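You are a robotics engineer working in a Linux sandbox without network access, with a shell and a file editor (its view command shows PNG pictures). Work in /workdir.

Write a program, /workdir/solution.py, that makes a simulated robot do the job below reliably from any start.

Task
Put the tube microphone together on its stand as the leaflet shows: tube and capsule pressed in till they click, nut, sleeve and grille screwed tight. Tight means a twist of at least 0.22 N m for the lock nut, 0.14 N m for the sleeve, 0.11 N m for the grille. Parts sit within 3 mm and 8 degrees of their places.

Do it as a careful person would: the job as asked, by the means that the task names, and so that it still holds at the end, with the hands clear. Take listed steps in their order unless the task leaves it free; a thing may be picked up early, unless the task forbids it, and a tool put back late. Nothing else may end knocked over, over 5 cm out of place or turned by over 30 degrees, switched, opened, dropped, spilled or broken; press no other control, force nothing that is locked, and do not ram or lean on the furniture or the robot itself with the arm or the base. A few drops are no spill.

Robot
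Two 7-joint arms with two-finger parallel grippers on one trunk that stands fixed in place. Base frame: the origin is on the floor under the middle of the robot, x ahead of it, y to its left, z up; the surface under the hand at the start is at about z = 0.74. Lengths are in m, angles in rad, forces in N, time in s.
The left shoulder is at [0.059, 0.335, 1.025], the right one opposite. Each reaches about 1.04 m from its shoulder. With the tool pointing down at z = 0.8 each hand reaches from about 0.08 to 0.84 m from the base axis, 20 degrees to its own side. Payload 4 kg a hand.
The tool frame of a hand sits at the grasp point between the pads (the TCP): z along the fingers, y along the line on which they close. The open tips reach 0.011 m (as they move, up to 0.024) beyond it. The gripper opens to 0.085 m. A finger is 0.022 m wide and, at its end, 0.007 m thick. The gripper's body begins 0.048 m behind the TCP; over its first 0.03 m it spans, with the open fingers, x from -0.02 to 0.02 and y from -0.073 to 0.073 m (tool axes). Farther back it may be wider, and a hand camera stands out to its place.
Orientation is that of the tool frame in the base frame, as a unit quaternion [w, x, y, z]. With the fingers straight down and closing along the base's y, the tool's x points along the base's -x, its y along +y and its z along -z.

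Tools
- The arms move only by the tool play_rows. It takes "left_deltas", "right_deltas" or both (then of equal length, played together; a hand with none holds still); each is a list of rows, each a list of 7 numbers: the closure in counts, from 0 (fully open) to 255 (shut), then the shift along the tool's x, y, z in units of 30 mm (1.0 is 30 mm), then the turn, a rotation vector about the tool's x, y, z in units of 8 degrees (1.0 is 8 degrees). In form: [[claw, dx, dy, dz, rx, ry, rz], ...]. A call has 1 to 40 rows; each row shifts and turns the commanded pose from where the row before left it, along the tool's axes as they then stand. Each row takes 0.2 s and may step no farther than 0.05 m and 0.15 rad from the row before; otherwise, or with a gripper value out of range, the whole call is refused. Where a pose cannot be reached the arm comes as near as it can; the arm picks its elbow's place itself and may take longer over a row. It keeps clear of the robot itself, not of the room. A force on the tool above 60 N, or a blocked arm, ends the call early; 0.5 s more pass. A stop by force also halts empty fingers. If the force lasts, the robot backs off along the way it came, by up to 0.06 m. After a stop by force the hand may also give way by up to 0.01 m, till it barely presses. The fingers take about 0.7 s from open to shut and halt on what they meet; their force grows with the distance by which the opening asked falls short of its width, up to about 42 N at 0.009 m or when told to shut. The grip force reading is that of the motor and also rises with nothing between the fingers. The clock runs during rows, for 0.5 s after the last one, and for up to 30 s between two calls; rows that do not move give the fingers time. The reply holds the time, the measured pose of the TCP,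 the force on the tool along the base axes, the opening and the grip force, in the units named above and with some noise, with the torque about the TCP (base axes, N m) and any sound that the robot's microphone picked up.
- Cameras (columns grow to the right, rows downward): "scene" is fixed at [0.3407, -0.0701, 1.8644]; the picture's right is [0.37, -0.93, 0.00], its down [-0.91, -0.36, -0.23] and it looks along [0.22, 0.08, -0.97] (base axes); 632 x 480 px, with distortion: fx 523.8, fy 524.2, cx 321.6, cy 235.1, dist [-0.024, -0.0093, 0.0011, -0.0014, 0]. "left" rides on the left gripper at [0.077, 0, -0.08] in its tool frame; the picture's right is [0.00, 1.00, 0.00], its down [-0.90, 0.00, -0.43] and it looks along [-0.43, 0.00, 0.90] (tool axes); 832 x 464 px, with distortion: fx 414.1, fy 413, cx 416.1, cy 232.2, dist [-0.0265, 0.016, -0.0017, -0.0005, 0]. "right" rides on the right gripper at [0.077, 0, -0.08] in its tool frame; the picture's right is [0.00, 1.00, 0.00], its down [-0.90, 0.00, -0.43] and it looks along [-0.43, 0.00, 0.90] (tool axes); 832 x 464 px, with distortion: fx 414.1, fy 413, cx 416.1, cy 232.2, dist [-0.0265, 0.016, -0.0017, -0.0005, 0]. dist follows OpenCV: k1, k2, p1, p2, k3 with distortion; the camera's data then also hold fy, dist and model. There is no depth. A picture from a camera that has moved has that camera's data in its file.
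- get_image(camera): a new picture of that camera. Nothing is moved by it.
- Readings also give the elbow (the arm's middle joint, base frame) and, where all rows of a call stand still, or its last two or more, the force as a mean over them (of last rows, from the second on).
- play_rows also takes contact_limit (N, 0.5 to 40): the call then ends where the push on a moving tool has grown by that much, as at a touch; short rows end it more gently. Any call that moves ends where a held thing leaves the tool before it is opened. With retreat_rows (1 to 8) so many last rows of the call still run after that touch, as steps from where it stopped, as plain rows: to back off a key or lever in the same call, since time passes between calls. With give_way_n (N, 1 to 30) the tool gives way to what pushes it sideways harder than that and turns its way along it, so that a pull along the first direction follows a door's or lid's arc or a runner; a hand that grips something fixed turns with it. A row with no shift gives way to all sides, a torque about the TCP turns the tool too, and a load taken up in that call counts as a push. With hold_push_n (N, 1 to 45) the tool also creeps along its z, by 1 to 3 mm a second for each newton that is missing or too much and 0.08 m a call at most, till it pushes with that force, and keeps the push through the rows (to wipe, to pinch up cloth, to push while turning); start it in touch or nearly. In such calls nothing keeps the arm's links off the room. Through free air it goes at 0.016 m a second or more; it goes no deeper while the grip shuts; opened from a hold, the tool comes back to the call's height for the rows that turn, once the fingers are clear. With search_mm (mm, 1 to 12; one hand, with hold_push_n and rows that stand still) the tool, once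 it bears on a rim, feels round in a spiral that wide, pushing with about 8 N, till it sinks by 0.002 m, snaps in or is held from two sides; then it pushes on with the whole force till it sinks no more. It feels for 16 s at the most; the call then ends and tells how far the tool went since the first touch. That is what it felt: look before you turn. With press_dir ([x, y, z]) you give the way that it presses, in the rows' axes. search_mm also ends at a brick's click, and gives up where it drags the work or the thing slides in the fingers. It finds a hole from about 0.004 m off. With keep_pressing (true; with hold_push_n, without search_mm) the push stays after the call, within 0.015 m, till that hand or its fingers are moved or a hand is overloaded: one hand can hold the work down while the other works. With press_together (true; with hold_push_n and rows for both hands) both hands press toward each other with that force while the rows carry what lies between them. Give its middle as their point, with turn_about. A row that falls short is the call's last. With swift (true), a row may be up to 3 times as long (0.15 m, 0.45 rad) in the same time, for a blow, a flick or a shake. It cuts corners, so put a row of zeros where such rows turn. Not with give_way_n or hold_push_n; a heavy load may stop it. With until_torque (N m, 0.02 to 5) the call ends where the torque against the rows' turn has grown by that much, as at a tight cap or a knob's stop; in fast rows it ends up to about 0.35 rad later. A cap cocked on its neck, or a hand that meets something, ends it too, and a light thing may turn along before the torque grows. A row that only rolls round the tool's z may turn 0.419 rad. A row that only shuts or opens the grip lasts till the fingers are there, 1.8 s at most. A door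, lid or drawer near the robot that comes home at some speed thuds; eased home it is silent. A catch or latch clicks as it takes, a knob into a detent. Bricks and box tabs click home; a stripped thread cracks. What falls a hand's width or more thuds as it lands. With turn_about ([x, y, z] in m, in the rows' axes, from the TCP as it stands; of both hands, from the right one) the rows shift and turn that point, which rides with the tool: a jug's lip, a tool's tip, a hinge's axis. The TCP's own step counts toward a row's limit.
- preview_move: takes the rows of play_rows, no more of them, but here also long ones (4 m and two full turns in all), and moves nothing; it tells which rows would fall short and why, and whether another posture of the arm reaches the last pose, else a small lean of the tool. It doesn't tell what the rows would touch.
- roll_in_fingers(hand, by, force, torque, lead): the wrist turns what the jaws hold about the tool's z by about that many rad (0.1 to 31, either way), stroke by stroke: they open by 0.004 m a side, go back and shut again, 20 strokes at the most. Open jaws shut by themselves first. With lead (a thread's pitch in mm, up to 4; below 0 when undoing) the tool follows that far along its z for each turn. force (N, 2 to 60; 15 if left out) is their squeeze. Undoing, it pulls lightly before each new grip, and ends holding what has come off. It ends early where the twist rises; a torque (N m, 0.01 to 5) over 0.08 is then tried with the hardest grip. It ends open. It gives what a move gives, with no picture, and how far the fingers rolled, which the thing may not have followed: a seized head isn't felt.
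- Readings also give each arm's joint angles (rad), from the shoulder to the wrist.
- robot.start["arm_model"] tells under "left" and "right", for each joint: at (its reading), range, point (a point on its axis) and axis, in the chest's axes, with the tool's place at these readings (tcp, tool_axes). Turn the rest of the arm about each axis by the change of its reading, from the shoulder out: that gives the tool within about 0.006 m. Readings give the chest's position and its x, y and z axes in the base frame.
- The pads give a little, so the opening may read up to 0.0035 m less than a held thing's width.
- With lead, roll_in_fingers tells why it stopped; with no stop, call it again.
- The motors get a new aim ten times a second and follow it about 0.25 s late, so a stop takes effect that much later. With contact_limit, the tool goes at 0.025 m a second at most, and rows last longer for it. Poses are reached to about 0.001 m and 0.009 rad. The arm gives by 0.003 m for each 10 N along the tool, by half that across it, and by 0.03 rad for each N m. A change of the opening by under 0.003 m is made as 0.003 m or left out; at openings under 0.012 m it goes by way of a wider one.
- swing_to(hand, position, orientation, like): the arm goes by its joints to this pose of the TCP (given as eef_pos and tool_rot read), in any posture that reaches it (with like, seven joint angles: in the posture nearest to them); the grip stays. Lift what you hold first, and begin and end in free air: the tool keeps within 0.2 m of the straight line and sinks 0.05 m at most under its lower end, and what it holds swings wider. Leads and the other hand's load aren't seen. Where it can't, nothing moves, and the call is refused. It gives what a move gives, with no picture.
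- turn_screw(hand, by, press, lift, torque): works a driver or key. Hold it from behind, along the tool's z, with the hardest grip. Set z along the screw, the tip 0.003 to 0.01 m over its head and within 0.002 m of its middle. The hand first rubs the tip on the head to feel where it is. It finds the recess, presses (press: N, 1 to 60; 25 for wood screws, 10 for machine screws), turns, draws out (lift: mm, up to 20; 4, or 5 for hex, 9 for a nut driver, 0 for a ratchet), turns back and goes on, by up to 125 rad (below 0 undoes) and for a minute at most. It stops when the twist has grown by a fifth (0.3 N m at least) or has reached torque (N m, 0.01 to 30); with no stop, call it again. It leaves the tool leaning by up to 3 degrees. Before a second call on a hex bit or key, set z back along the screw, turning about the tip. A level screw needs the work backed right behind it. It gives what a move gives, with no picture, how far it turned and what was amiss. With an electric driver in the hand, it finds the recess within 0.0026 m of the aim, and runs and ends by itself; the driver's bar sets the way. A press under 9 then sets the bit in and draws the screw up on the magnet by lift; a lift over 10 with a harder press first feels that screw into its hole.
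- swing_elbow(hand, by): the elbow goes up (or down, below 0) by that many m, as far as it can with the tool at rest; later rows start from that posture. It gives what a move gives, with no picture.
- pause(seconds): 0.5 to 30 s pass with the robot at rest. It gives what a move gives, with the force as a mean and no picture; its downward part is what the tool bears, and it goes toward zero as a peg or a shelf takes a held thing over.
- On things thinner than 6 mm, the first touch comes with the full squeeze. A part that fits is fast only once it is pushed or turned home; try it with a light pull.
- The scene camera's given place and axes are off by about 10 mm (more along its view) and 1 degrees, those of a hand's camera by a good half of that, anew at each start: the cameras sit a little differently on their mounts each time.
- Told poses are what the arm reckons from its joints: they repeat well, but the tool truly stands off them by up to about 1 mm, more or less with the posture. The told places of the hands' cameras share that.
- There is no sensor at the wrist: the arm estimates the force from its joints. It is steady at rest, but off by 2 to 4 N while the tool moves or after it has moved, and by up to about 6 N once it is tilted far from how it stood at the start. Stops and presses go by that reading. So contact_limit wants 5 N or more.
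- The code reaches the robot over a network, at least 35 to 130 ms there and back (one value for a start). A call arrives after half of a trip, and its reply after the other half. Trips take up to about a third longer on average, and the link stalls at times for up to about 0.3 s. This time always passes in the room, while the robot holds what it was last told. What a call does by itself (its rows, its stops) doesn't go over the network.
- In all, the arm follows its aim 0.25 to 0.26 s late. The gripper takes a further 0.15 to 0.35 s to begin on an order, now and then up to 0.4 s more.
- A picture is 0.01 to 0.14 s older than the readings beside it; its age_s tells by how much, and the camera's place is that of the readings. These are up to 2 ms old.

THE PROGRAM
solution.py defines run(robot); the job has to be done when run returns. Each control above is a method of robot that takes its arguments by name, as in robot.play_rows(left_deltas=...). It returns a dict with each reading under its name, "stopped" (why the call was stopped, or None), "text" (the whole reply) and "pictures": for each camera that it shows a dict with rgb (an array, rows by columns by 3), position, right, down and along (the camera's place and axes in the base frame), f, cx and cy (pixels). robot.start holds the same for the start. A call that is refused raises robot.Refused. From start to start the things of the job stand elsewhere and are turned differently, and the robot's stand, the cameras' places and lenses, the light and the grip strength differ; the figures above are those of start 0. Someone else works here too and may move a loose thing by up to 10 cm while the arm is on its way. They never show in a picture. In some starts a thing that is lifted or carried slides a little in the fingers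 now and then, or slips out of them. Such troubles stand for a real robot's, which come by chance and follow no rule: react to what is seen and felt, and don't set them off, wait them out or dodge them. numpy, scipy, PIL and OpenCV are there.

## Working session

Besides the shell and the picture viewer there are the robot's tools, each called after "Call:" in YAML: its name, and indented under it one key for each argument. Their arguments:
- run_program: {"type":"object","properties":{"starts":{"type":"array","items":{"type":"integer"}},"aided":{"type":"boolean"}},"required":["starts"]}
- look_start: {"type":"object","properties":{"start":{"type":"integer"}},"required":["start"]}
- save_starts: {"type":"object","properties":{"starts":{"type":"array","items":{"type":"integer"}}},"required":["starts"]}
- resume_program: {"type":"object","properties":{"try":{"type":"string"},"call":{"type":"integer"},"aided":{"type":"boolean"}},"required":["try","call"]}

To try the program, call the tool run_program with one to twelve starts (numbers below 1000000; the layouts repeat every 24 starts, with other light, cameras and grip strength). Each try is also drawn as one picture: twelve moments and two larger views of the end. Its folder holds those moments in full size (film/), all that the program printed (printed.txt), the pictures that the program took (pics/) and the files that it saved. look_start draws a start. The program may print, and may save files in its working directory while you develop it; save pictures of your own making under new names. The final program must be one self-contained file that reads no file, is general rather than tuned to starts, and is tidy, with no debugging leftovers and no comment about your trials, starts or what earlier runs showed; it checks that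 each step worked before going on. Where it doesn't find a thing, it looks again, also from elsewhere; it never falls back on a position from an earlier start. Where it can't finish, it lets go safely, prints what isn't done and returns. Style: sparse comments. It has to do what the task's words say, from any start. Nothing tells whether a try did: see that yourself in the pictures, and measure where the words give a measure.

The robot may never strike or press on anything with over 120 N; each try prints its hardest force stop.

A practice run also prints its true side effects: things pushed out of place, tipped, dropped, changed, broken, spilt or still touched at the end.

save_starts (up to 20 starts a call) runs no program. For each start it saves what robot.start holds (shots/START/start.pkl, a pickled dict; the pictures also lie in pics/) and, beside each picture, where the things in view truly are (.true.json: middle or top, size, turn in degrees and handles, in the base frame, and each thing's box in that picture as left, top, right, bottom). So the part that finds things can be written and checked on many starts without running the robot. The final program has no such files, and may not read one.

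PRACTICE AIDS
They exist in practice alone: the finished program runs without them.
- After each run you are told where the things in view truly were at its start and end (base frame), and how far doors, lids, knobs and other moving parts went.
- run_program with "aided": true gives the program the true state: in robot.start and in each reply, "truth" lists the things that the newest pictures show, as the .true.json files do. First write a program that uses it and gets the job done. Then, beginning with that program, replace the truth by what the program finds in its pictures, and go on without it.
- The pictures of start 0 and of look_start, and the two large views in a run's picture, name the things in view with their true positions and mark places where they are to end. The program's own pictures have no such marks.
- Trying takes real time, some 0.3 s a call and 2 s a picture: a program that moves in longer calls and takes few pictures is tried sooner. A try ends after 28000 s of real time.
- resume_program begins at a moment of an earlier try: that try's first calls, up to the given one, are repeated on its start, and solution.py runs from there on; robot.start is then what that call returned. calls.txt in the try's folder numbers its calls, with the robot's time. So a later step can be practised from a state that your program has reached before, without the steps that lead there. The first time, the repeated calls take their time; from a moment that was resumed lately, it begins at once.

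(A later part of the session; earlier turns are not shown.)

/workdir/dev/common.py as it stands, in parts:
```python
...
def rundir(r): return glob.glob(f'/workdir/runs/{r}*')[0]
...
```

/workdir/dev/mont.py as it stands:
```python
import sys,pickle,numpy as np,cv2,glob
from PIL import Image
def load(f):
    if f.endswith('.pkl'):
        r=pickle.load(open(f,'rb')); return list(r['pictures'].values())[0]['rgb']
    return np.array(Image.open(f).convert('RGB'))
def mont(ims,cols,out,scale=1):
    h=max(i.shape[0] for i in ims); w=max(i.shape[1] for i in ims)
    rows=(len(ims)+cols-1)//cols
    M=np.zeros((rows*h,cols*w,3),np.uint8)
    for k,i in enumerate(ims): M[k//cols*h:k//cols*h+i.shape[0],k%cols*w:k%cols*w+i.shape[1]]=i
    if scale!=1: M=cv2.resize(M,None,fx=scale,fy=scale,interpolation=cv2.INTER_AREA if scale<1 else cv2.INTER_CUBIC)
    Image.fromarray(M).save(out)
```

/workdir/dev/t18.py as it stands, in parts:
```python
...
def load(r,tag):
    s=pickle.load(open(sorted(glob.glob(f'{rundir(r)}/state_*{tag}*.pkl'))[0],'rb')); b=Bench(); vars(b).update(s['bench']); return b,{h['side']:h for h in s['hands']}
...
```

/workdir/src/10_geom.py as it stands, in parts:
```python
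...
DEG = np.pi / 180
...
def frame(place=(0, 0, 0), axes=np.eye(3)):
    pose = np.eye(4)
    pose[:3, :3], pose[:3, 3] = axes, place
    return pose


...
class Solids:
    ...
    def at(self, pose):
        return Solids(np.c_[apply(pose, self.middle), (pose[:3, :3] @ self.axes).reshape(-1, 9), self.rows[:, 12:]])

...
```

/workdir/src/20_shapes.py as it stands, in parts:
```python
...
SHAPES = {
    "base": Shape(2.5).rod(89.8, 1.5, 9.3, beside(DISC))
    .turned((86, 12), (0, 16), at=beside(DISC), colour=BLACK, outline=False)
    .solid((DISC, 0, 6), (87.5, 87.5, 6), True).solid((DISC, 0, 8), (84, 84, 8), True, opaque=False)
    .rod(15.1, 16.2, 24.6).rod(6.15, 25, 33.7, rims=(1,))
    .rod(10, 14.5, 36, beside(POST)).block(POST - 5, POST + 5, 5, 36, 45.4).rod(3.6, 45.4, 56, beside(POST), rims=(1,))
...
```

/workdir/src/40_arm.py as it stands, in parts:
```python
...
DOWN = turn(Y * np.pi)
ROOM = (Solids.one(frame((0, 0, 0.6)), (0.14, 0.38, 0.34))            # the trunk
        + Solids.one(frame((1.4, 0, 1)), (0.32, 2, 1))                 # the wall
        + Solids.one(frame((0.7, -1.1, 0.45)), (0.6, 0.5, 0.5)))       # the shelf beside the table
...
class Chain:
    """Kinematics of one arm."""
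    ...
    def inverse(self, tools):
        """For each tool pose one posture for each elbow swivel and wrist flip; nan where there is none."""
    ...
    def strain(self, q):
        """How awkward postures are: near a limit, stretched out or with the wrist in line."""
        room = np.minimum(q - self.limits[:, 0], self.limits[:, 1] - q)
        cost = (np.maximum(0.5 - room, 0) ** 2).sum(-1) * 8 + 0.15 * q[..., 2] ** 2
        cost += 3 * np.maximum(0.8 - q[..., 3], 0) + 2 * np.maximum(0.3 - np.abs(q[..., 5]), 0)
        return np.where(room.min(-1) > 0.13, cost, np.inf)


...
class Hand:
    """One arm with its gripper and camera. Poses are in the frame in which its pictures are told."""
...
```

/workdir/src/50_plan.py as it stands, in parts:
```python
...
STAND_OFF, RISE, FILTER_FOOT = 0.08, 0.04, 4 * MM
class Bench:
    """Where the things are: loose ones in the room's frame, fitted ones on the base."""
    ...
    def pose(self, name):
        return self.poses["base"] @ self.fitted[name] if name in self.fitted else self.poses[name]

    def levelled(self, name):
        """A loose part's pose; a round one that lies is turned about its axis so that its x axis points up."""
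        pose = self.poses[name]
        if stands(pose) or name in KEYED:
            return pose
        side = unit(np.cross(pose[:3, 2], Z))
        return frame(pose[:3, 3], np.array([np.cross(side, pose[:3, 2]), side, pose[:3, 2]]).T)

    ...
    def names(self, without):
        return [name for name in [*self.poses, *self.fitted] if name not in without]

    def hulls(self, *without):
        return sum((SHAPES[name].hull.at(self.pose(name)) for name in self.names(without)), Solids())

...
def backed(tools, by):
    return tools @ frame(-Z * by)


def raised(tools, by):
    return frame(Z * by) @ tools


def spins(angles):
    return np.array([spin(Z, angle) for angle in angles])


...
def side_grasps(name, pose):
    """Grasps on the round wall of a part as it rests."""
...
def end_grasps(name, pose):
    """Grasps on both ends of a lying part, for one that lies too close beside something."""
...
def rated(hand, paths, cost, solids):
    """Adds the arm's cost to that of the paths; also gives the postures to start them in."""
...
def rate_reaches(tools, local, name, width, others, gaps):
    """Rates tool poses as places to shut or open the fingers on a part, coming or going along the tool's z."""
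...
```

```bash
cd /workdir; cat src/55_scout.py; cat dev/wrap.py
```

```text
# ---------------------------------------------------------------- getting about and keeping track of things

# In the order in which the things are looked for: the radius of the patch of colour that each shows from above.
PATCHES = {"base": 0.06, "holder": 0.035, "filter": 0.035, "leaflet": 0.06, "sleeve": 0.023, "ring": 0.012,
           "mount": 0.03, "body": 0.018, "grille": 0.022, "capsule": 0.012, "tube": 0.012, "nut": 0.012}
STATIONS = {"left": [(0.42, 0.42), (0.64, 0.42), (0.62, 0.14)], "right": [(0.40, 0.08), (0.42, -0.22), (0.64, -0.2)]}
SURVEY_TURNS = (0, 80 * DEG, -80 * DEG)
FAR_EDGE = Solids.one(frame((1.2, 0, TABLE)), (0.255, 1, 0.2))
UNEXPLORED = Solids.one(frame((0.7, 0.1, 0.85)), (0.4, 0.7, 0.11))


def rests(name, upset):
    """Poses in which a thing may rest on the table, each with whether its turn counts."""
    if name not in PARTS:
        return [(np.eye(4), True)]
    part = PARTS[name]
    upright, flipped, lying = (np.eye(4), name in KEYED), (part.flipped, name in KEYED), (part.lying, True)
    usual = [upright if part.squat else lying]
    unusual = {"ring": [lying], "filter": [], "tube": [], "mount": [flipped], "capsule": [flipped]}
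    return usual + unusual.get(name, [flipped, lying if part.squat else upright]) if upset else usual


class Scout:
    """Moves the arms about the bench and finds out where the things are."""

    def __init__(self, robot):
        self.bench, self.parked, self.unexplored = Bench(), set(), UNEXPLORED
        self.hands = [Hand(robot, side) for side in HANDS]
        self.hands[0].other, self.hands[1].other = self.hands[::-1]

    def obstacles(self, hand):
        return self.bench.hulls() + self.unexplored + ROOM + hand.other.solids() + hand.other.camera_solid()

    def park(self, hand):
        if hand.side not in self.parked:
            place = (0.27, 0.52 if hand.side == "left" else -0.52, 1.1)
            tools = np.array([frame(place, turn(Z * angle) @ DOWN) for angle in ROUND[::3]])
            cost, postures = hand.rate(tools[:, None], ROOM)
            hand.travel(tools[cost.argmin()], postures[cost.argmin()], self.obstacles(hand))
            self.parked.add(hand.side)

    def go(self, hand, tool, posture):
        self.park(hand.other)
        self.parked.discard(hand.side)
        hand.travel(tool, posture, self.obstacles(hand))

    def nearest_hand(self, point):
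        """The handiest one to look at a point with; the filter would cover half of a picture."""
        return min(self.hands, key=lambda hand: norm(hand.chain.shoulder - point)
                   + 0.25 * (hand.side in self.parked) + (hand.cargo == "filter"))

    # ------------------------------------------------------------ taking pictures

    def glance(self, hand, doubt=False):
        """A picture; it also tells how the part in the fingers sits now."""
        view = hand.picture()
        if hand.cargo:
            hand.held, shape = self.fit_held(hand, view, doubt), SHAPES[hand.cargo]
            view.blockers += (shape.hull if hand.cargo == "filter" else shape.solids).at(view.tool @ hand.held)
        return view

    def fit_held(self, hand, view, doubt):
        """The held part's pose in the tool frame. It may have slid and turned between the pads, far if it was pushed."""
        name, screens, tool = hand.cargo, self.bench.screens(), view.tool
        shape = SHAPES[name].squeezed(hand.gripped[1, :3], hand.width / hand.grasp.width if name == "ring" else 1)
        spread = np.array([6e-4, 3e-4, 6e-4, 0.002, 0.002, 0.002]) * shape.contrast
        unmoved, support = refine(shape, tool @ hand.gripped, [view], spread, tool, screens)
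        pitches = grid(21 if doubt else 6, 1.5 if name == "filter" else 3, [[DEG]])
        rolls = grid(5 * (name in KEYED), 2.5, [[DEG]])
        poses = [tool @ spin(Y, pitch) @ hand.gripped @ spin(Z, roll) for pitch in pitches for roll in rolls]
        spread[3:] += 0.02 * (Y + abs(hand.gripped[:3, 2]) * (name in KEYED))
        fits = []
        for pose, _ in peaks(shape, poses, [view], grid(6 * MM, 0.6 * MM, tool[:3, [0, 2]].T), screens, most=300, count=5):
            pose, better = refine(shape, pose, [view], spread, tool, screens)
            off, askew = apart(inv(tool) @ pose @ inv(hand.gripped), np.eye(4))
            fits.append((better / (1 + (off / 0.03 + askew) / (1 + 2 * doubt)), inv(tool) @ pose))
        better, slid = max(fits, key=lambda fit: fit[0])
        if better < 1.1 * support + 0.015:
            return inv(tool) @ unmoved
        hand.gripped = slid
        return slid

    def views_of(self, hand, point, distance, tilts, without=(), along=0, across=0):
        """A view of a point for each of the tilts, from as different sides as may be, and best along or across a line."""
        moves, views = rate_looks(hand, self.bench, point, distance, (0, 15, 30, 45), without), []
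        for tilt in tilts if moves else ():
            def cost(move):
                sight = (move.tool @ CAMERA)[:3, 2]
                alike = [2 * dot(sight, view.pose[:3, 2]) - 1.5 * apart(move.tool, view.tool)[1] for view in views]
                awry = abs(np.arccos(-sight[2] * 0.9999) - tilt * DEG) - abs(dot(sight, along)) + 1.5 * abs(dot(sight, across))
                return move.cost + 4 * awry + max(alike, default=0)
            for move in sorted(moves, key=cost)[:15:5]:
                with contextlib.suppress(Unreachable):
                    self.go(hand, move.tool, move.posture)
                    views.append(self.glance(hand))
                    break
        return views

    def survey(self, hand, yaw):
        views = []
        for x, y in STATIONS[hand.side]:
            tool = frame((x, y, TABLE + 0.3), turn(Z * yaw) @ DOWN)
            cost, postures = hand.rate(tool[None, None], self.bench.hulls() + ROOM)
            if np.isfinite(cost[0]):
                with contextlib.suppress(Unreachable):
                    self.go(hand, tool, postures[0])
                    views.append(self.glance(hand))
        return views

    # ------------------------------------------------------------ finding things

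    def explore(self):
        """Finds the base, learns from it how the cameras sit, and finds everything else."""
        views = {hand: [] for hand in self.hands}
        for yaw in SURVEY_TURNS:
            for hand in self.hands:
                views[hand] += self.survey(hand, yaw)
            if "base" in self.bench.missing:
                self.first_sight(views)
            if "base" not in self.bench.missing:
                self.review(sum(views.values(), []), yaw != 0)
            if not self.bench.missing:
                break
        if "base" in self.bench.missing:
            raise LookupError("the stand base was not found")
        self.unexplored = Solids()
        for hand in self.hands[::-1]:
            self.calibrate(hand)
        return True

    def first_sight(self, views):
        for hand, own in views.items():
            hand.table = np.median([view.table_colour() for view in own], 0)
            for view in own:
                view.table = hand.table
        mounts = {hand: find_fingers(own) for hand, own in views.items()}
        for place in blobs(BLACK, PATCHES["base"], 0.012, sum(views.values(), []), Solids(), count=3):
            fits = {hand: calibrate(own, frame((*place[:2], TABLE)), mounts[hand]) for hand, own in views.items()}
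            _, base, support, _ = max(fits.values(), key=lambda fit: fit[2])
            if support > 0.2:
                self.bench.note("base", base)
                for hand, own in views.items():
                    hand.mount = fits[hand][0]
                    for view in own:
                        view.mount = hand.mount
                return

    def calibrate(self, hand):
        for _ in range(3):
            middle = apply(self.bench.poses["base"], (DISC * MM, 0, 0.02))
            views = self.views_of(hand, middle, 0.23, (15, 15, 40), ("base",))
            if not views:
                return
            mount, base, support, latest = calibrate(views, self.bench.poses["base"], hand.mount)
            if support > 0.2 and latest > 0.4 * support:
                hand.mount, self.bench.poses["base"] = mount, base
                return
            self.find("base", middle)

    def review(self, views, upset=True):
        """Notes which things the views show to be gone, and looks in them for all that are missing."""
        bench, sightings = self.bench, {}
        bench.missing |= {name for name, pose in bench.poses.items()
                          if name != "base" and absent(SHAPES[name], pose, views, bench.screens(name))}
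        for name in PATCHES:
            if name in bench.missing:
                sighting = sightings[name] = self.hunt(name, views, upset)
                if sighting.sure if name in PARTS else sighting.credible:
                    bench.note(name, sighting.pose)
        return sightings

    def hunt(self, name, views, upset):
        shape, screens = self.bench.shape(name), self.bench.screens(name)
        if name == "filter" and "holder" in self.bench.poses:
            sighting = settle(shape, raised(self.bench.poses["holder"], FILTER_FOOT), views, screens, 0, 2 * MM, 0.01)
            if sighting.credible:
                return sighting
        hulls = self.bench.hulls(name, *self.bench.missing, *self.bench.fitted) + FAR_EDGE if name in PARTS else Solids()
        tops = [TABLE_TOP] + [self.bench.disc()] * (upset and name in PARTS and "base" not in self.bench.missing)
        best = best_of([hunt(shape, *rest, views, screens, hulls, PATCHES[name], top)
                        for rest in rests(name, upset) for top in tops[:1 if name == "filter" else 2]])
        if upset and name == "filter" and best.support < 0.3:  # it is so long that it seldom comes to lie flat
            places = blobs(BLACK, PATCHES[name], 0.025, views, screens, hulls, count=2)
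            return best_of([best] + [slanted(name, place, views, screens, True) for place in places])
        return best

    def find(self, name, near):
        """Looks for a thing that is not where it was: first about there, then everywhere."""
        bench, near, best = self.bench, np.r_[near[:2], TABLE], UNSEEN
        for k, yaw in enumerate((0, *SURVEY_TURNS)):
            bench.missing.add(name)
            views = [] if k else self.views_of(self.nearest_hand(near), near, 0.36, (15, 15))
            sighting = self.review(views or sum((self.survey(hand, yaw) for hand in self.hands), []))[name]
            if sighting.pose is not None and name in PARTS:
                sighting = self.study(name, sighting)
            best = best_of([best, sighting])
            if best.sure if name in PARTS else best.credible:
                break
        if not best.credible:
            raise LookupError(f"the {name} was not found")
        bench.note(name, best.pose)
        if name == "base":
            self.orient_base()

    def study(self, name, sighting, again=True):
        """Finds from close by how a part has come to rest."""
        bench, part = self.bench, PARTS[name]
        bench.note(name, sighting.pose)
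        if name == "filter" and self.in_holder():
            return sighting
        middle, along = apply(sighting.pose, part.middle), sighting.pose[:3, 2] * (1, 1, 0)
        views = self.views_of(self.nearest_hand(middle), middle, max(0.225, 1.3 * part.length), (30, 45), (name,), along)
        if not views:
            return sighting
        place = apply(sighting.pose, SCREEN[:3, 3] if name == "filter" else part.middle)
        propped = bench.hulls(name, *bench.missing).distance(place) < part.length + 0.03
        sighting = best_of([self.hunt(name, views, True), slanted(name, place, views, bench.screens(name), propped)])
        if again and sighting.credible and norm(apply(sighting.pose, part.middle) - middle) > 0.03:
            return self.study(name, sighting, False)
        if name == "nut" and sighting.credible:
            sighting.pose = nut_way_round(sighting.pose, views)
        return sighting

    def orient_base(self):
        """Finds from close by how the base is turned, which hardly shows from afar."""
        bench = self.bench
        shape, screens, pose = bench.shape("base"), bench.screens("base"), bench.poses["base"]
        middle = apply(pose, X * DISC * MM)
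        views = self.views_of(self.nearest_hand(middle), raised(pose, 0.04)[:3, 3], 0.26, (30, 30), ("base", *bench.fitted))
        if views:
            pose = seek(SHAPES["base"], [pose], views, grid(0.02, 0.002), screens, 3)[0]
            turns = turned_about(pose, apply(pose, X * DISC * MM), np.arange(120) * 3 * DEG)
            pose = seek(shape, turns, views, grid(0.004, 0.002), screens, 2, 600)[0]
            bench.poses["base"] = refine(shape, pose, views, (3e-3, 3e-3, 3e-4, 1e-4, 1e-4, 0.05), None, screens, (5, 4, 3, 2, 2, 1.5))[0]

    def spot(self, name, view, reach, anywhere=False):
        """Fits a loose thing about where it is thought to be; tells whether it is there."""
        shape, pose, screens = self.bench.shape(name), self.bench.poses[name], self.bench.screens(name)
        if name == "filter" and self.in_holder():
            self.spot("holder", view, reach)
            self.bench.poses[name] = pose = raised(self.bench.poses["holder"], FILTER_FOOT)
            return settle(shape, pose, [view], screens, 0, 2 * MM, 0.01).credible
        perched = name in PARTS and self.bench.on_base(name)
        swing = 7 * DEG if name not in PARTS or name in KEYED or not stands(pose) else 0
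        sightings = [settle(shape, pose, [view], screens, swing, reach, *PERCHED * int(perched))]
        if anywhere:
            middle = apply(sightings[0].pose, PARTS[name].middle)
            if not stands(pose) and name not in ("tube", "nut"):
                sightings.append(settle(shape, turned_about(sightings[0].pose, middle, [np.pi])[0], [view], screens, swing, reach))
            other = self.hunt(name, [view], False)
            if other.credible and not perched and norm(apply(other.pose, PARTS[name].middle) - middle) > reach + 5 * MM:
                sightings.append(other.doubted(0.85))
        sighting = best_of(sightings)
        if sighting.credible:
            self.bench.poses[name] = nut_way_round(sighting.pose, [view]) if anywhere and name == "nut" else sighting.pose
        return sighting.credible

    def in_holder(self):
        poses = self.bench.poses
        return "holder" in poses and stands(poses["filter"]) and apart(poses["holder"], poses["filter"])[0] < 0.012

    def sight_base(self, views, name):
        """Fits the base, and the part on which another is to sit; tells whether the newest view shows the base there."""
        bench = self.bench
        shape, screens, known = bench.shape("base"), bench.screens("base"), bench.poses["base"]
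        spread = (1e-3, 1e-3, 3e-4, 1e-4, 1e-4, 0.006 if name in ("mount", "nut", "filter") else 1e-4)
        pose, support = refine(shape, known, views, spread, None, screens, (4, 3, 2, 2, 1.5, 1.5))
        if len(views) == 1:
            nudged = seek(shape, [known], views, grid(6 * MM, MM), screens, 2)[0]
            nudged, better = refine(shape, nudged, views, spread, None, screens, (3, 2, 2, 1.5, 1.5))
            pose = nudged if better > 1.2 * support + 0.02 else pose
        if refine(shape, pose, views[-1:], np.zeros(6), None, screens, (2,))[1] < (0.11 if len(views) == 1 else 0.07):
            return len(views[-1].outline(shape, known, screens)[0]) < 40
        bench.poses["base"], below = pose, BEARERS.get(name)
        if below:
            spread = (3e-4, 3e-4, 1e-5, 1e-5, 1e-5, 0.005)
            bench.fitted[below] = inv(pose) @ refine(SHAPES[below], bench.pose(below), views, spread, None, bench.screens(below))[0]
        return True

    def register(self, view, name):
        """Sets a view right by what it shows of the stand and of the parts on it but one."""
        bench = self.bench
        shape, known = bench.shape("base", name), bench.poses["base"]
        screens = bench.screens("base") + SHAPES[name].solids.at(bench.seat(name))
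        pose = seek(shape, [known], [view], grid(4 * MM, MM, view.pose[:3, :2].T), screens, 2, 400)[0]
        pose, support = refine(shape, pose, [view], np.repeat([1.5 * MM, 0.004], 3), raised(pose, 0.05), screens, (4, 3, 2, 2, 1.5, 1.5))
        if support > 0.15:
            view.mount = inv(view.told) @ known @ inv(pose) @ view.pose

    def sight_seated(self, name, views, askew):
        """Fits a part on or over its seat."""
        part, shape, screens = PARTS[name], SHAPES[name], self.bench.screens(name)
        seat = self.bench.seat(name)
        poses = yaws(seat, seat[:3, 3], 42 * DEG * (name == "mount"), 3 * DEG)
        shifts = np.arange(-3 * MM, min(part.sinks, 0.03) + 6 * MM, 0.7 * MM)[:, None] * Z
        spread = (1e-3, 1e-3, 3e-3, 0.03, 0.03, 0.03) if askew else (4e-4, 4e-4, 3e-3, 0.005, 0.005, 0.02)
        if askew:
            poses += [seat @ spin(np.array([np.cos(way), np.sin(way), 0]), tip * DEG) for way in ROUND[::3] for tip in (8, 16)]
            shifts = (shifts[::2, None] + grid(6 * MM, 1.5 * MM)).reshape(-1, 3)
        elif name == "filter":  # its foot has some play in the socket
            poses = [seat @ frame(axes=turn(lean + Z * roll * DEG)) for lean in grid(2.8 * DEG, 0.7 * DEG) for roll in (-3, 0, 3)]
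        fits = [refine(shape, pose, views, spread, None, screens) for pose, _ in peaks(shape, poses, views, shifts, screens, most=300)]
        pose, support = max(fits, key=lambda fit: fit[1])
        return Sighting(pose, support, colour_match(shape, pose, views, screens)[0])

# ================= dev harness
import pickle, base64, time as _time, os
np.set_printoptions(suppress=True, linewidth=200, precision=4)
class Spy:
    def __init__(self, robot, n=0):
        self._r = robot; self.start = robot.start; self.Refused = robot.Refused; self.n = n; self.f = open('log.txt', 'w'); self.loud = False
    def __getattr__(self, name):
        def call(**k):
            short = {a: (f'{len(b)} rows claw {b[-1][0]:.0f} sum {np.sum(b,0)[1:].round(2)}' if a.endswith('deltas') else np.round(b, 3).tolist() if isinstance(b, list) else b) for a, b in k.items() if a != 'like'}
            try: r = getattr(self._r, name)(**k)
            except self.Refused as e:
                self.f.write(f'REFUSED {name} {short} {e}\n'); self.f.flush(); raise
            self.n += 1
            h = k.get('hand') or ('left' if 'left_deltas' in k else 'right' if 'right_deltas' in k else None)
            line = f'#{self.n} {name} ' + ' '.join(f'{b}' if a.endswith('deltas') or a in ('hand', 'camera') else f'{a}={b}' for a, b in short.items() if name != 'swing_to' or a == 'hand')
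            if 'time' in r: line += f' t={r["time"]}'
            if h: line += f' pos={r[h+"_eef_pos"]} F={r[h+"_wrist_force"]} T={r[h+"_wrist_torque"]} w={r[h+"_gripper_width"]} g={r[h+"_gripper_force"]}'
            extra = [l for l in r['text'].split('\n') if l and not l.startswith(('left_', 'right_', 'time:', 'chest')) and 'joints allow' not in l] if name != 'get_image' else []
            other = {a: b for a, b in r.items() if not a.startswith(('left_', 'right_', 'chest')) and a not in ('time', 'text', 'pictures', 'taken', 'truth', 'stopped') and 'joints allow' not in a and b}
            line += f' | {extra} {list(other)}' if extra or other else ''
            self.f.write(line + '\n'); self.f.flush()
            if self.loud: print(line)
            return r
        return call
def say(*a):
    print(*a); SPY.f.write('  ' + ' '.join(map(str, a)) + '\n'); SPY.f.flush()
def show(p): return f'{(p[:3,3]/MM).round(1)} z={p[:3,2].round(3)} hx={heading(p[:3,0])/DEG:.1f}'
def overlay(tag, views, items, others=Solids(), size=480):
    ims = []
    for v in views:
        im = (255*(np.clip(v.rgb, 0, 255)/255.)**0.6).astype(np.uint8)
        U = [v.outline(s, p, others)[1] for s, p in items]; allu = np.vstack(U)
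        if len(allu) == 0: allu = np.array([[0, 0], v.size])
        c = (allu.min(0)+allu.max(0))/2; r = (allu.max(0)-allu.min(0)).max()/2*1.1+12; zoom = size/2/r; o = c-r
        im = cv2.warpAffine(im, np.array([[zoom, 0, -o[0]*zoom], [0, zoom, -o[1]*zoom]]), (size, size), flags=cv2.INTER_CUBIC)
        for u in U:
            for a in u: cv2.circle(im, tuple(int(t) for t in np.round((a-o)*zoom*16)), 10, (0, 255, 0), -1, cv2.LINE_AA, 4)
        cv2.putText(im, f'{SPY.n} {tag}', (4, 16), 0, 0.55, (255, 255, 0), 1, cv2.LINE_AA)
        ims.append(im)
    overlay.k += 1
    cv2.imwrite(f'ov_{SPY.n:03d}_{overlay.k:03d}_{tag}.jpg', ims[-1][..., ::-1])
overlay.k = 0
def note(*a): SPY.f.write('  ' + ' '.join(map(str, a)) + '\n'); SPY.f.flush()
def patch(cls, name):
    def deco(f):
        old = getattr(cls, name); setattr(cls, name, lambda self, *a, **k: f(old, self, *a, **k))
    return deco
def sg(s): return f'sup {s.support:.2f} col {s.colour:.2f}' + ('' if s.credible else ' NO')
LAST = []
_best_of = best_of
def best_of(s): b = _best_of(s); LAST[:] = [b, list(s)]; return b
_refine = refine
SUP = []
def refine(*a, **k): r = _refine(*a, **k); SUP.append(r[1]); del SUP[:-5]; return r
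_calibrate = calibrate
def calibrate(views, base, mount):
    r = _calibrate(views, base, mount); note('calibrate', (r[0][:3, 3] / MM).round(1), (turn_of(r[0][:3, :3]) / DEG).round(2), show(r[1]), np.round(r[2:], 2)); return r
@patch(Job, 'hunt')
def _(old, self, name, views, upset):
    s = old(self, name, views, upset); note('hunt', name, s.pose is not None and show(s.pose), sg(s)); return s
@patch(Job, 'spot')
def _(old, self, name, view, *a, **k):
    p = self.bench.poses[name]; ok = old(self, name, view, *a, **k); s = LAST[0]
    if name == 'filter' and self.in_holder(): note('spot filter in holder', ok, round(SUP[-1], 2)); overlay('spot_filter', [view], [(SHAPES[name], self.bench.poses[name])], self.bench.screens(name)); return ok
    note('spot', name, show(s.pose), 'moved', ((s.pose[:3, 3] - p[:3, 3]) / MM).round(1), round(apart(s.pose, p)[1] / DEG, 1), sg(s), [round(float(x.support), 2) for x in LAST[1]])
    overlay('spot_' + name, [view], [(self.bench.shape(name), s.pose)], self.bench.screens(name)); return ok
@patch(Job, 'fit_held')
def _(old, self, hand, view, doubt):
    h = old(self, hand, view, doubt); d = inv(hand.held) @ h
    note('held', hand.cargo, 'slid', ((h[:3, 3] - hand.held[:3, 3]) / MM).round(1), 'turned', (turn_of(h[:3, :3] @ hand.held[:3, :3].T) / DEG).round(1), 'sup', np.round(SUP[-2:], 2))
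    overlay('held_' + hand.cargo, [view], [(SHAPES[hand.cargo], view.tool @ h)], self.bench.screens()); return h
@patch(Job, 'sight_base')
def _(old, self, views, name):
    B = self.bench; p = B.poses['base']; b = BEARERS.get(name); ok = old(self, views, name); q = B.poses['base']
    note('base', 'moved', ((q[:3, 3] - p[:3, 3]) / MM).round(1), round(wrapped(heading(q[:3, 0]) - heading(p[:3, 0])) / DEG, 2), 'sup', np.round(SUP[-3 if b and ok else -2:], 2), (B.fitted[b][:3, 3] / MM).round(1) if b else '', '' if ok else 'GONE')
    overlay('base', views[-1:], [(B.shape('base'), q)], B.screens('base')); return ok
@patch(Job, 'sight_seated')
def _(old, self, name, views, askew):
    s = old(self, name, views, askew); note('seated', name, show(inv(self.bench.seat(name)) @ s.pose), sg(s), len(views), askew)
    overlay('seated_' + name, views[-1:], [(SHAPES[name], s.pose)], self.bench.screens(name)); return s
@patch(Job, 'choose')
def _(old, self, name, e):
    t = _time.time(); p = old(self, name, e); note('plan', name, round(p.cost, 1), p.hand.side, p.grasp.key, 'direct' if p.place else 'SHIFT', f'open {p.pick.opening / MM:.0f} {_time.time() - t:.0f}s'); return p
@patch(Job, 'lower')
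def _(old, self, hand, tool, *a):
    r = old(self, hand, tool, *a); note('lowered', hand.cargo, round(r / MM, 1)); return r
@patch(Job, 'stroke')
def _(old, self, plan, *a):
    r = old(self, plan, *a); note('stroke', plan.grasp.key, np.round(a[1:], 2), '->', round(r[0], 2), int(r[1])); return r
@patch(Job, 'recover')
def _(old, self):
    e = sys.exc_info()[1]; note('RECOVER', e)
    if e is not None:
        k = len(self.done); TROUBLES[k] += 1
        if TROUBLES[k] > MAXT or _time.time() - T0 > 5000: raise Abort()
    return old(self)
class Abort(BaseException): pass
TROUBLES = collections.Counter(); MAXT = 6
@patch(Job, 'assemble')
def _(old, self):
    try: return old(self)
    except Exception:
        import traceback; say(traceback.format_exc()[-1500:]); raise
@patch(Job, 'work_on')
def _(old, self, name):
    checkpoint(self, name); note('==', name, f'real {_time.time() - T0:.0f}s'); return old(self, name)
@patch(Job, 'place')
def _(old, self, hand): return old(self, hand)
import sys; T0 = _time.time()
def checkpoint(job, tag, **more):
    job.hands[0].call('pause', seconds=0.5)
    keep = lambda d: {k: v for k, v in d.items() if k not in ('robot', 'other', 'reading', 'hands', 'bench', 'chain', 'grasp', 'unexplored', 'explore', 'work_on')}
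    pickle.dump(dict(job=keep(vars(job)), bench=vars(job.bench), hands=[keep(vars(h)) for h in job.hands], chains=[vars(h.chain) for h in job.hands], n=SPY.n, more=more), open(f'state_{SPY.n:03d}_{tag}.pkl', 'wb'))
def restore(robot):
    global SPY
    s = min((pickle.loads(base64.b64decode(x)) for x in STATE), key=lambda s: sum(norm(h['aim'][:3, 3] - robot.start[h['side'] + '_eef_pos']) for h in s['hands'])); SPY = Spy(robot, s['n'])
    job = Job.__new__(Job); vars(job).update(s['job']); job.bench = Bench(); job.unexplored = Solids(); vars(job.bench).update(s['bench']); job.hands = []
    for d, c in zip(s['hands'], s['chains']):
        h = Hand.__new__(Hand); vars(h).update(d); h.robot = SPY; h.reading = robot.start; h.grasp = None; 'aim' in d or h.lose_aim(); h.chain = Chain.__new__(Chain); vars(h.chain).update(c); job.hands.append(h)
    job.hands[0].other, job.hands[1].other = job.hands[::-1]
    job.more = s['more']; vars(job).setdefault('wound', 0); vars(job).setdefault('choice', None); vars(job).setdefault('reseated', set())
    return job
def begin(robot):
    global SPY
    if STATE: return restore(robot)
    SPY = Spy(robot); return Job(SPY)
def truth(job, *names, cam='scene'):
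    r = SPY.get_image(camera=cam)
    say('TRUTH', *[f"{t['name']} {t['centre']} yaw {t['yaw']} tilt {t['tilt']} ft {t.get('foot_top_z')};" for t in (r.get('truth') or {} if isinstance(r.get('truth'), list) else (r.get('truth') or {}).get('things', [])) if any(n in t['name'] for n in names)])
def inbase(job, hand): return show(inv(job.bench.poses['base']) @ hand.pose @ hand.held)
_twr = tube_way_round
def tube_way_round(p, v):
    q = _twr(p, v); note('tube way', 'kept' if dot(q[:3, 2], p[:3, 2]) > 0 else 'FLIPPED', show(q)); return q
```

```bash
cd /workdir; cat dev/common.py; cat > dev/t90.py <<'E'
from t18 import *
def world(r,tag):
    s=pickle.load(open(sorted(glob.glob(f'{rundir(r)}/state_*{tag}*.pkl'))[0],'rb')); b=Bench(); vars(b).update(s['bench'])
    hands=[]
    for d,c in zip(s['hands'],s['chains']):
        h=Hand.__new__(Hand); vars(h).update(d); h.chain=Chain.__new__(Chain); vars(h.chain).update(c); h.grasp=None
        tool=frame((0.27,0.52 if h.side=='left' else -0.52,1.1),DOWN); q=h.chain.inverse(tool); q=q[np.argmin(h.chain.strain(q))]
        h.reading={f'{h.side}_joint angles':q, f'{h.side}_gripper_width':0.085}
        hands.append(h)
    hands[0].other,hands[1].other=hands[::-1]
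    return b,hands
if __name__=='__main__':
    b,hands=world('039_start414','capsule')
    name='capsule'; pose=b.levelled(name); print(pose.round(3))
    for n,p in b.poses.items(): print(n,p[:3,3].round(3),p[:3,2].round(2),p[:3,0].round(2))
    turns=np.r_[-6:7,18:31]*7.5*DEG
    others=b.hulls(name)+ROOM
    for g in side_grasps(name,b.poses[name])+end_grasps(name,b.poses[name]):
        local=spins(turns)@g.tool; tools=pose@local
        c,o=rate_reaches(tools,local,name,g.width,others,(24,14,8))
        who={}
        for n in b.names((name,)):
            who[n]=np.isfinite(rate_reaches(tools,local,name,g.width,SHAPES[n].hull.at(b.pose(n)),(24,14,8))[0]).sum()
        m=max(who.values())
        paths=np.stack([backed(tools,STAND_OFF),backed(tools,STAND_OFF/2),tools,raised(tools,0.05)],1)
        print(g.key,round(g.cost,1),'reach ok',np.isfinite(c).sum(),'of',m,{k:int(v) for k,v in who.items() if v<m},[ (int(np.isfinite(rated(h,paths,c,others)[0]).sum()), int(np.isfinite(rated(h,paths,c,ROOM)[0]).sum())) for h in hands])
E
cd dev; python3 t90.py
```

```text
import glob,pickle,sys,os,time,json
for _f in sorted(glob.glob('/workdir/src/*.py')): exec(compile(open(_f).read(),_f,'exec'))
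sys.path.insert(0,'/workdir/dev')
from mont import mont
np.set_printoptions(suppress=True,linewidth=200,precision=4)
def oldviews(d,h):
    x=np.load(d+'/he.npy'); out=[]
    for f in sorted(glob.glob(f'{d}/snap*{h}.pkl')):
        l,r=pickle.load(open(f,'rb')); v=View(r['pictures'][h],nudge(x)); v.reading=l; v.raw=r['pictures'][h]['rgb']; out.append(v)
    return out
def draw(v,items,crop=None,zoom=3,size=None,others=Solids()):
    im=(255*(np.clip(v.rgb,0,255)/255.)**0.6).astype(np.uint8)
    U=[v.outline(s,p,others)[1] for s,p in items]
    allu=np.vstack(U+[np.zeros((0,2))])
    if crop is None: 
        if len(allu)==0: allu=np.array([[0,0],v.size])
        c=(allu.min(0)+allu.max(0))/2; r=(allu.max(0)-allu.min(0)).max()/2*1.1+8; crop=(c[0]-r,c[1]-r,2*r,2*r)
    if size: zoom=size/crop[2]
    A=np.array([[zoom,0,-crop[0]*zoom],[0,zoom,-crop[1]*zoom]],float)
    im=cv2.warpAffine(im,A,(int(round(crop[2]*zoom)),int(round(crop[3]*zoom))),flags=cv2.INTER_CUBIC)
    for k,u in enumerate(U):
        for a in u: cv2.circle(im,tuple(int(t) for t in np.round((a-crop[:2])*zoom*16)),12,[(0,255,0),(255,0,255),(0,255,255),(255,255,0)][k%4],-1,cv2.LINE_AA,4)
    return im
def P(x,y,z,yaw=0): return frame((x,y,z),turn(Z*yaw*DEG))
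def lying(name,x,y,yaw,r,mid): return P(x,y,TABLE+r*MM,yaw)@spin(Y,90*DEG)@frame((0,0,-mid*MM))
from PIL import Image
def rundir(r): return glob.glob(f'/workdir/runs/{r}*')[0]
def runview(r,n,mount=np.eye(4),cam=None):
    f=glob.glob(f'{rundir(r)}/pics/{n:03d}_{cam or "*"}.png')[0]; d=json.load(open(f[:-3]+'json')); d['rgb']=np.array(Image.open(f).convert('RGB'))
    v=View(d,mount); v.tool=v.told@inv(CAMERA); v.raw=d['rgb']; return v
def state(r,tag): return pickle.load(open(glob.glob(f'{rundir(r)}/state_*{tag}.pkl')[-1],'rb'))
def show(p): return f'{(p[:3,3]/MM).round(2)} z={p[:3,2].round(3)} hx={heading(p[:3,0])/DEG:.1f}'
def runview(r,n,mount=np.eye(4),cam=None):
    d=rundir(r); calls=[int(l.split()[0][1:]) for l in open(d+'/log.txt') if l.startswith('#') and 'get_image' in l]
    F=sorted(f for f in glob.glob(d+'/pics/*.png') if not os.path.basename(f).startswith('000_')); F.sort(key=lambda f:int(os.path.basename(f).split('_')[0]))
    f=F[len(F)-len(calls)+calls.index(n)]; d=json.load(open(f[:-3]+'json')); d['rgb']=np.array(Image.open(f).convert('RGB'))
    v=View(d,mount); v.tool=v.told@inv(CAMERA); v.raw=d['rgb']; return vTraceback (most recent call last):
  File "/workdir/dev/t90.py", line 14, in <module>
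    name='capsule'; pose=b.levelled(name); print(pose.round(3))
                         ~~~~~~~~~~^^^^^^
  File "/workdir/src/50_plan.py", line 65, in levelled
    pose = self.poses[name]
           ~~~~~~~~~~^^^^^^
KeyError: 'capsule'
```

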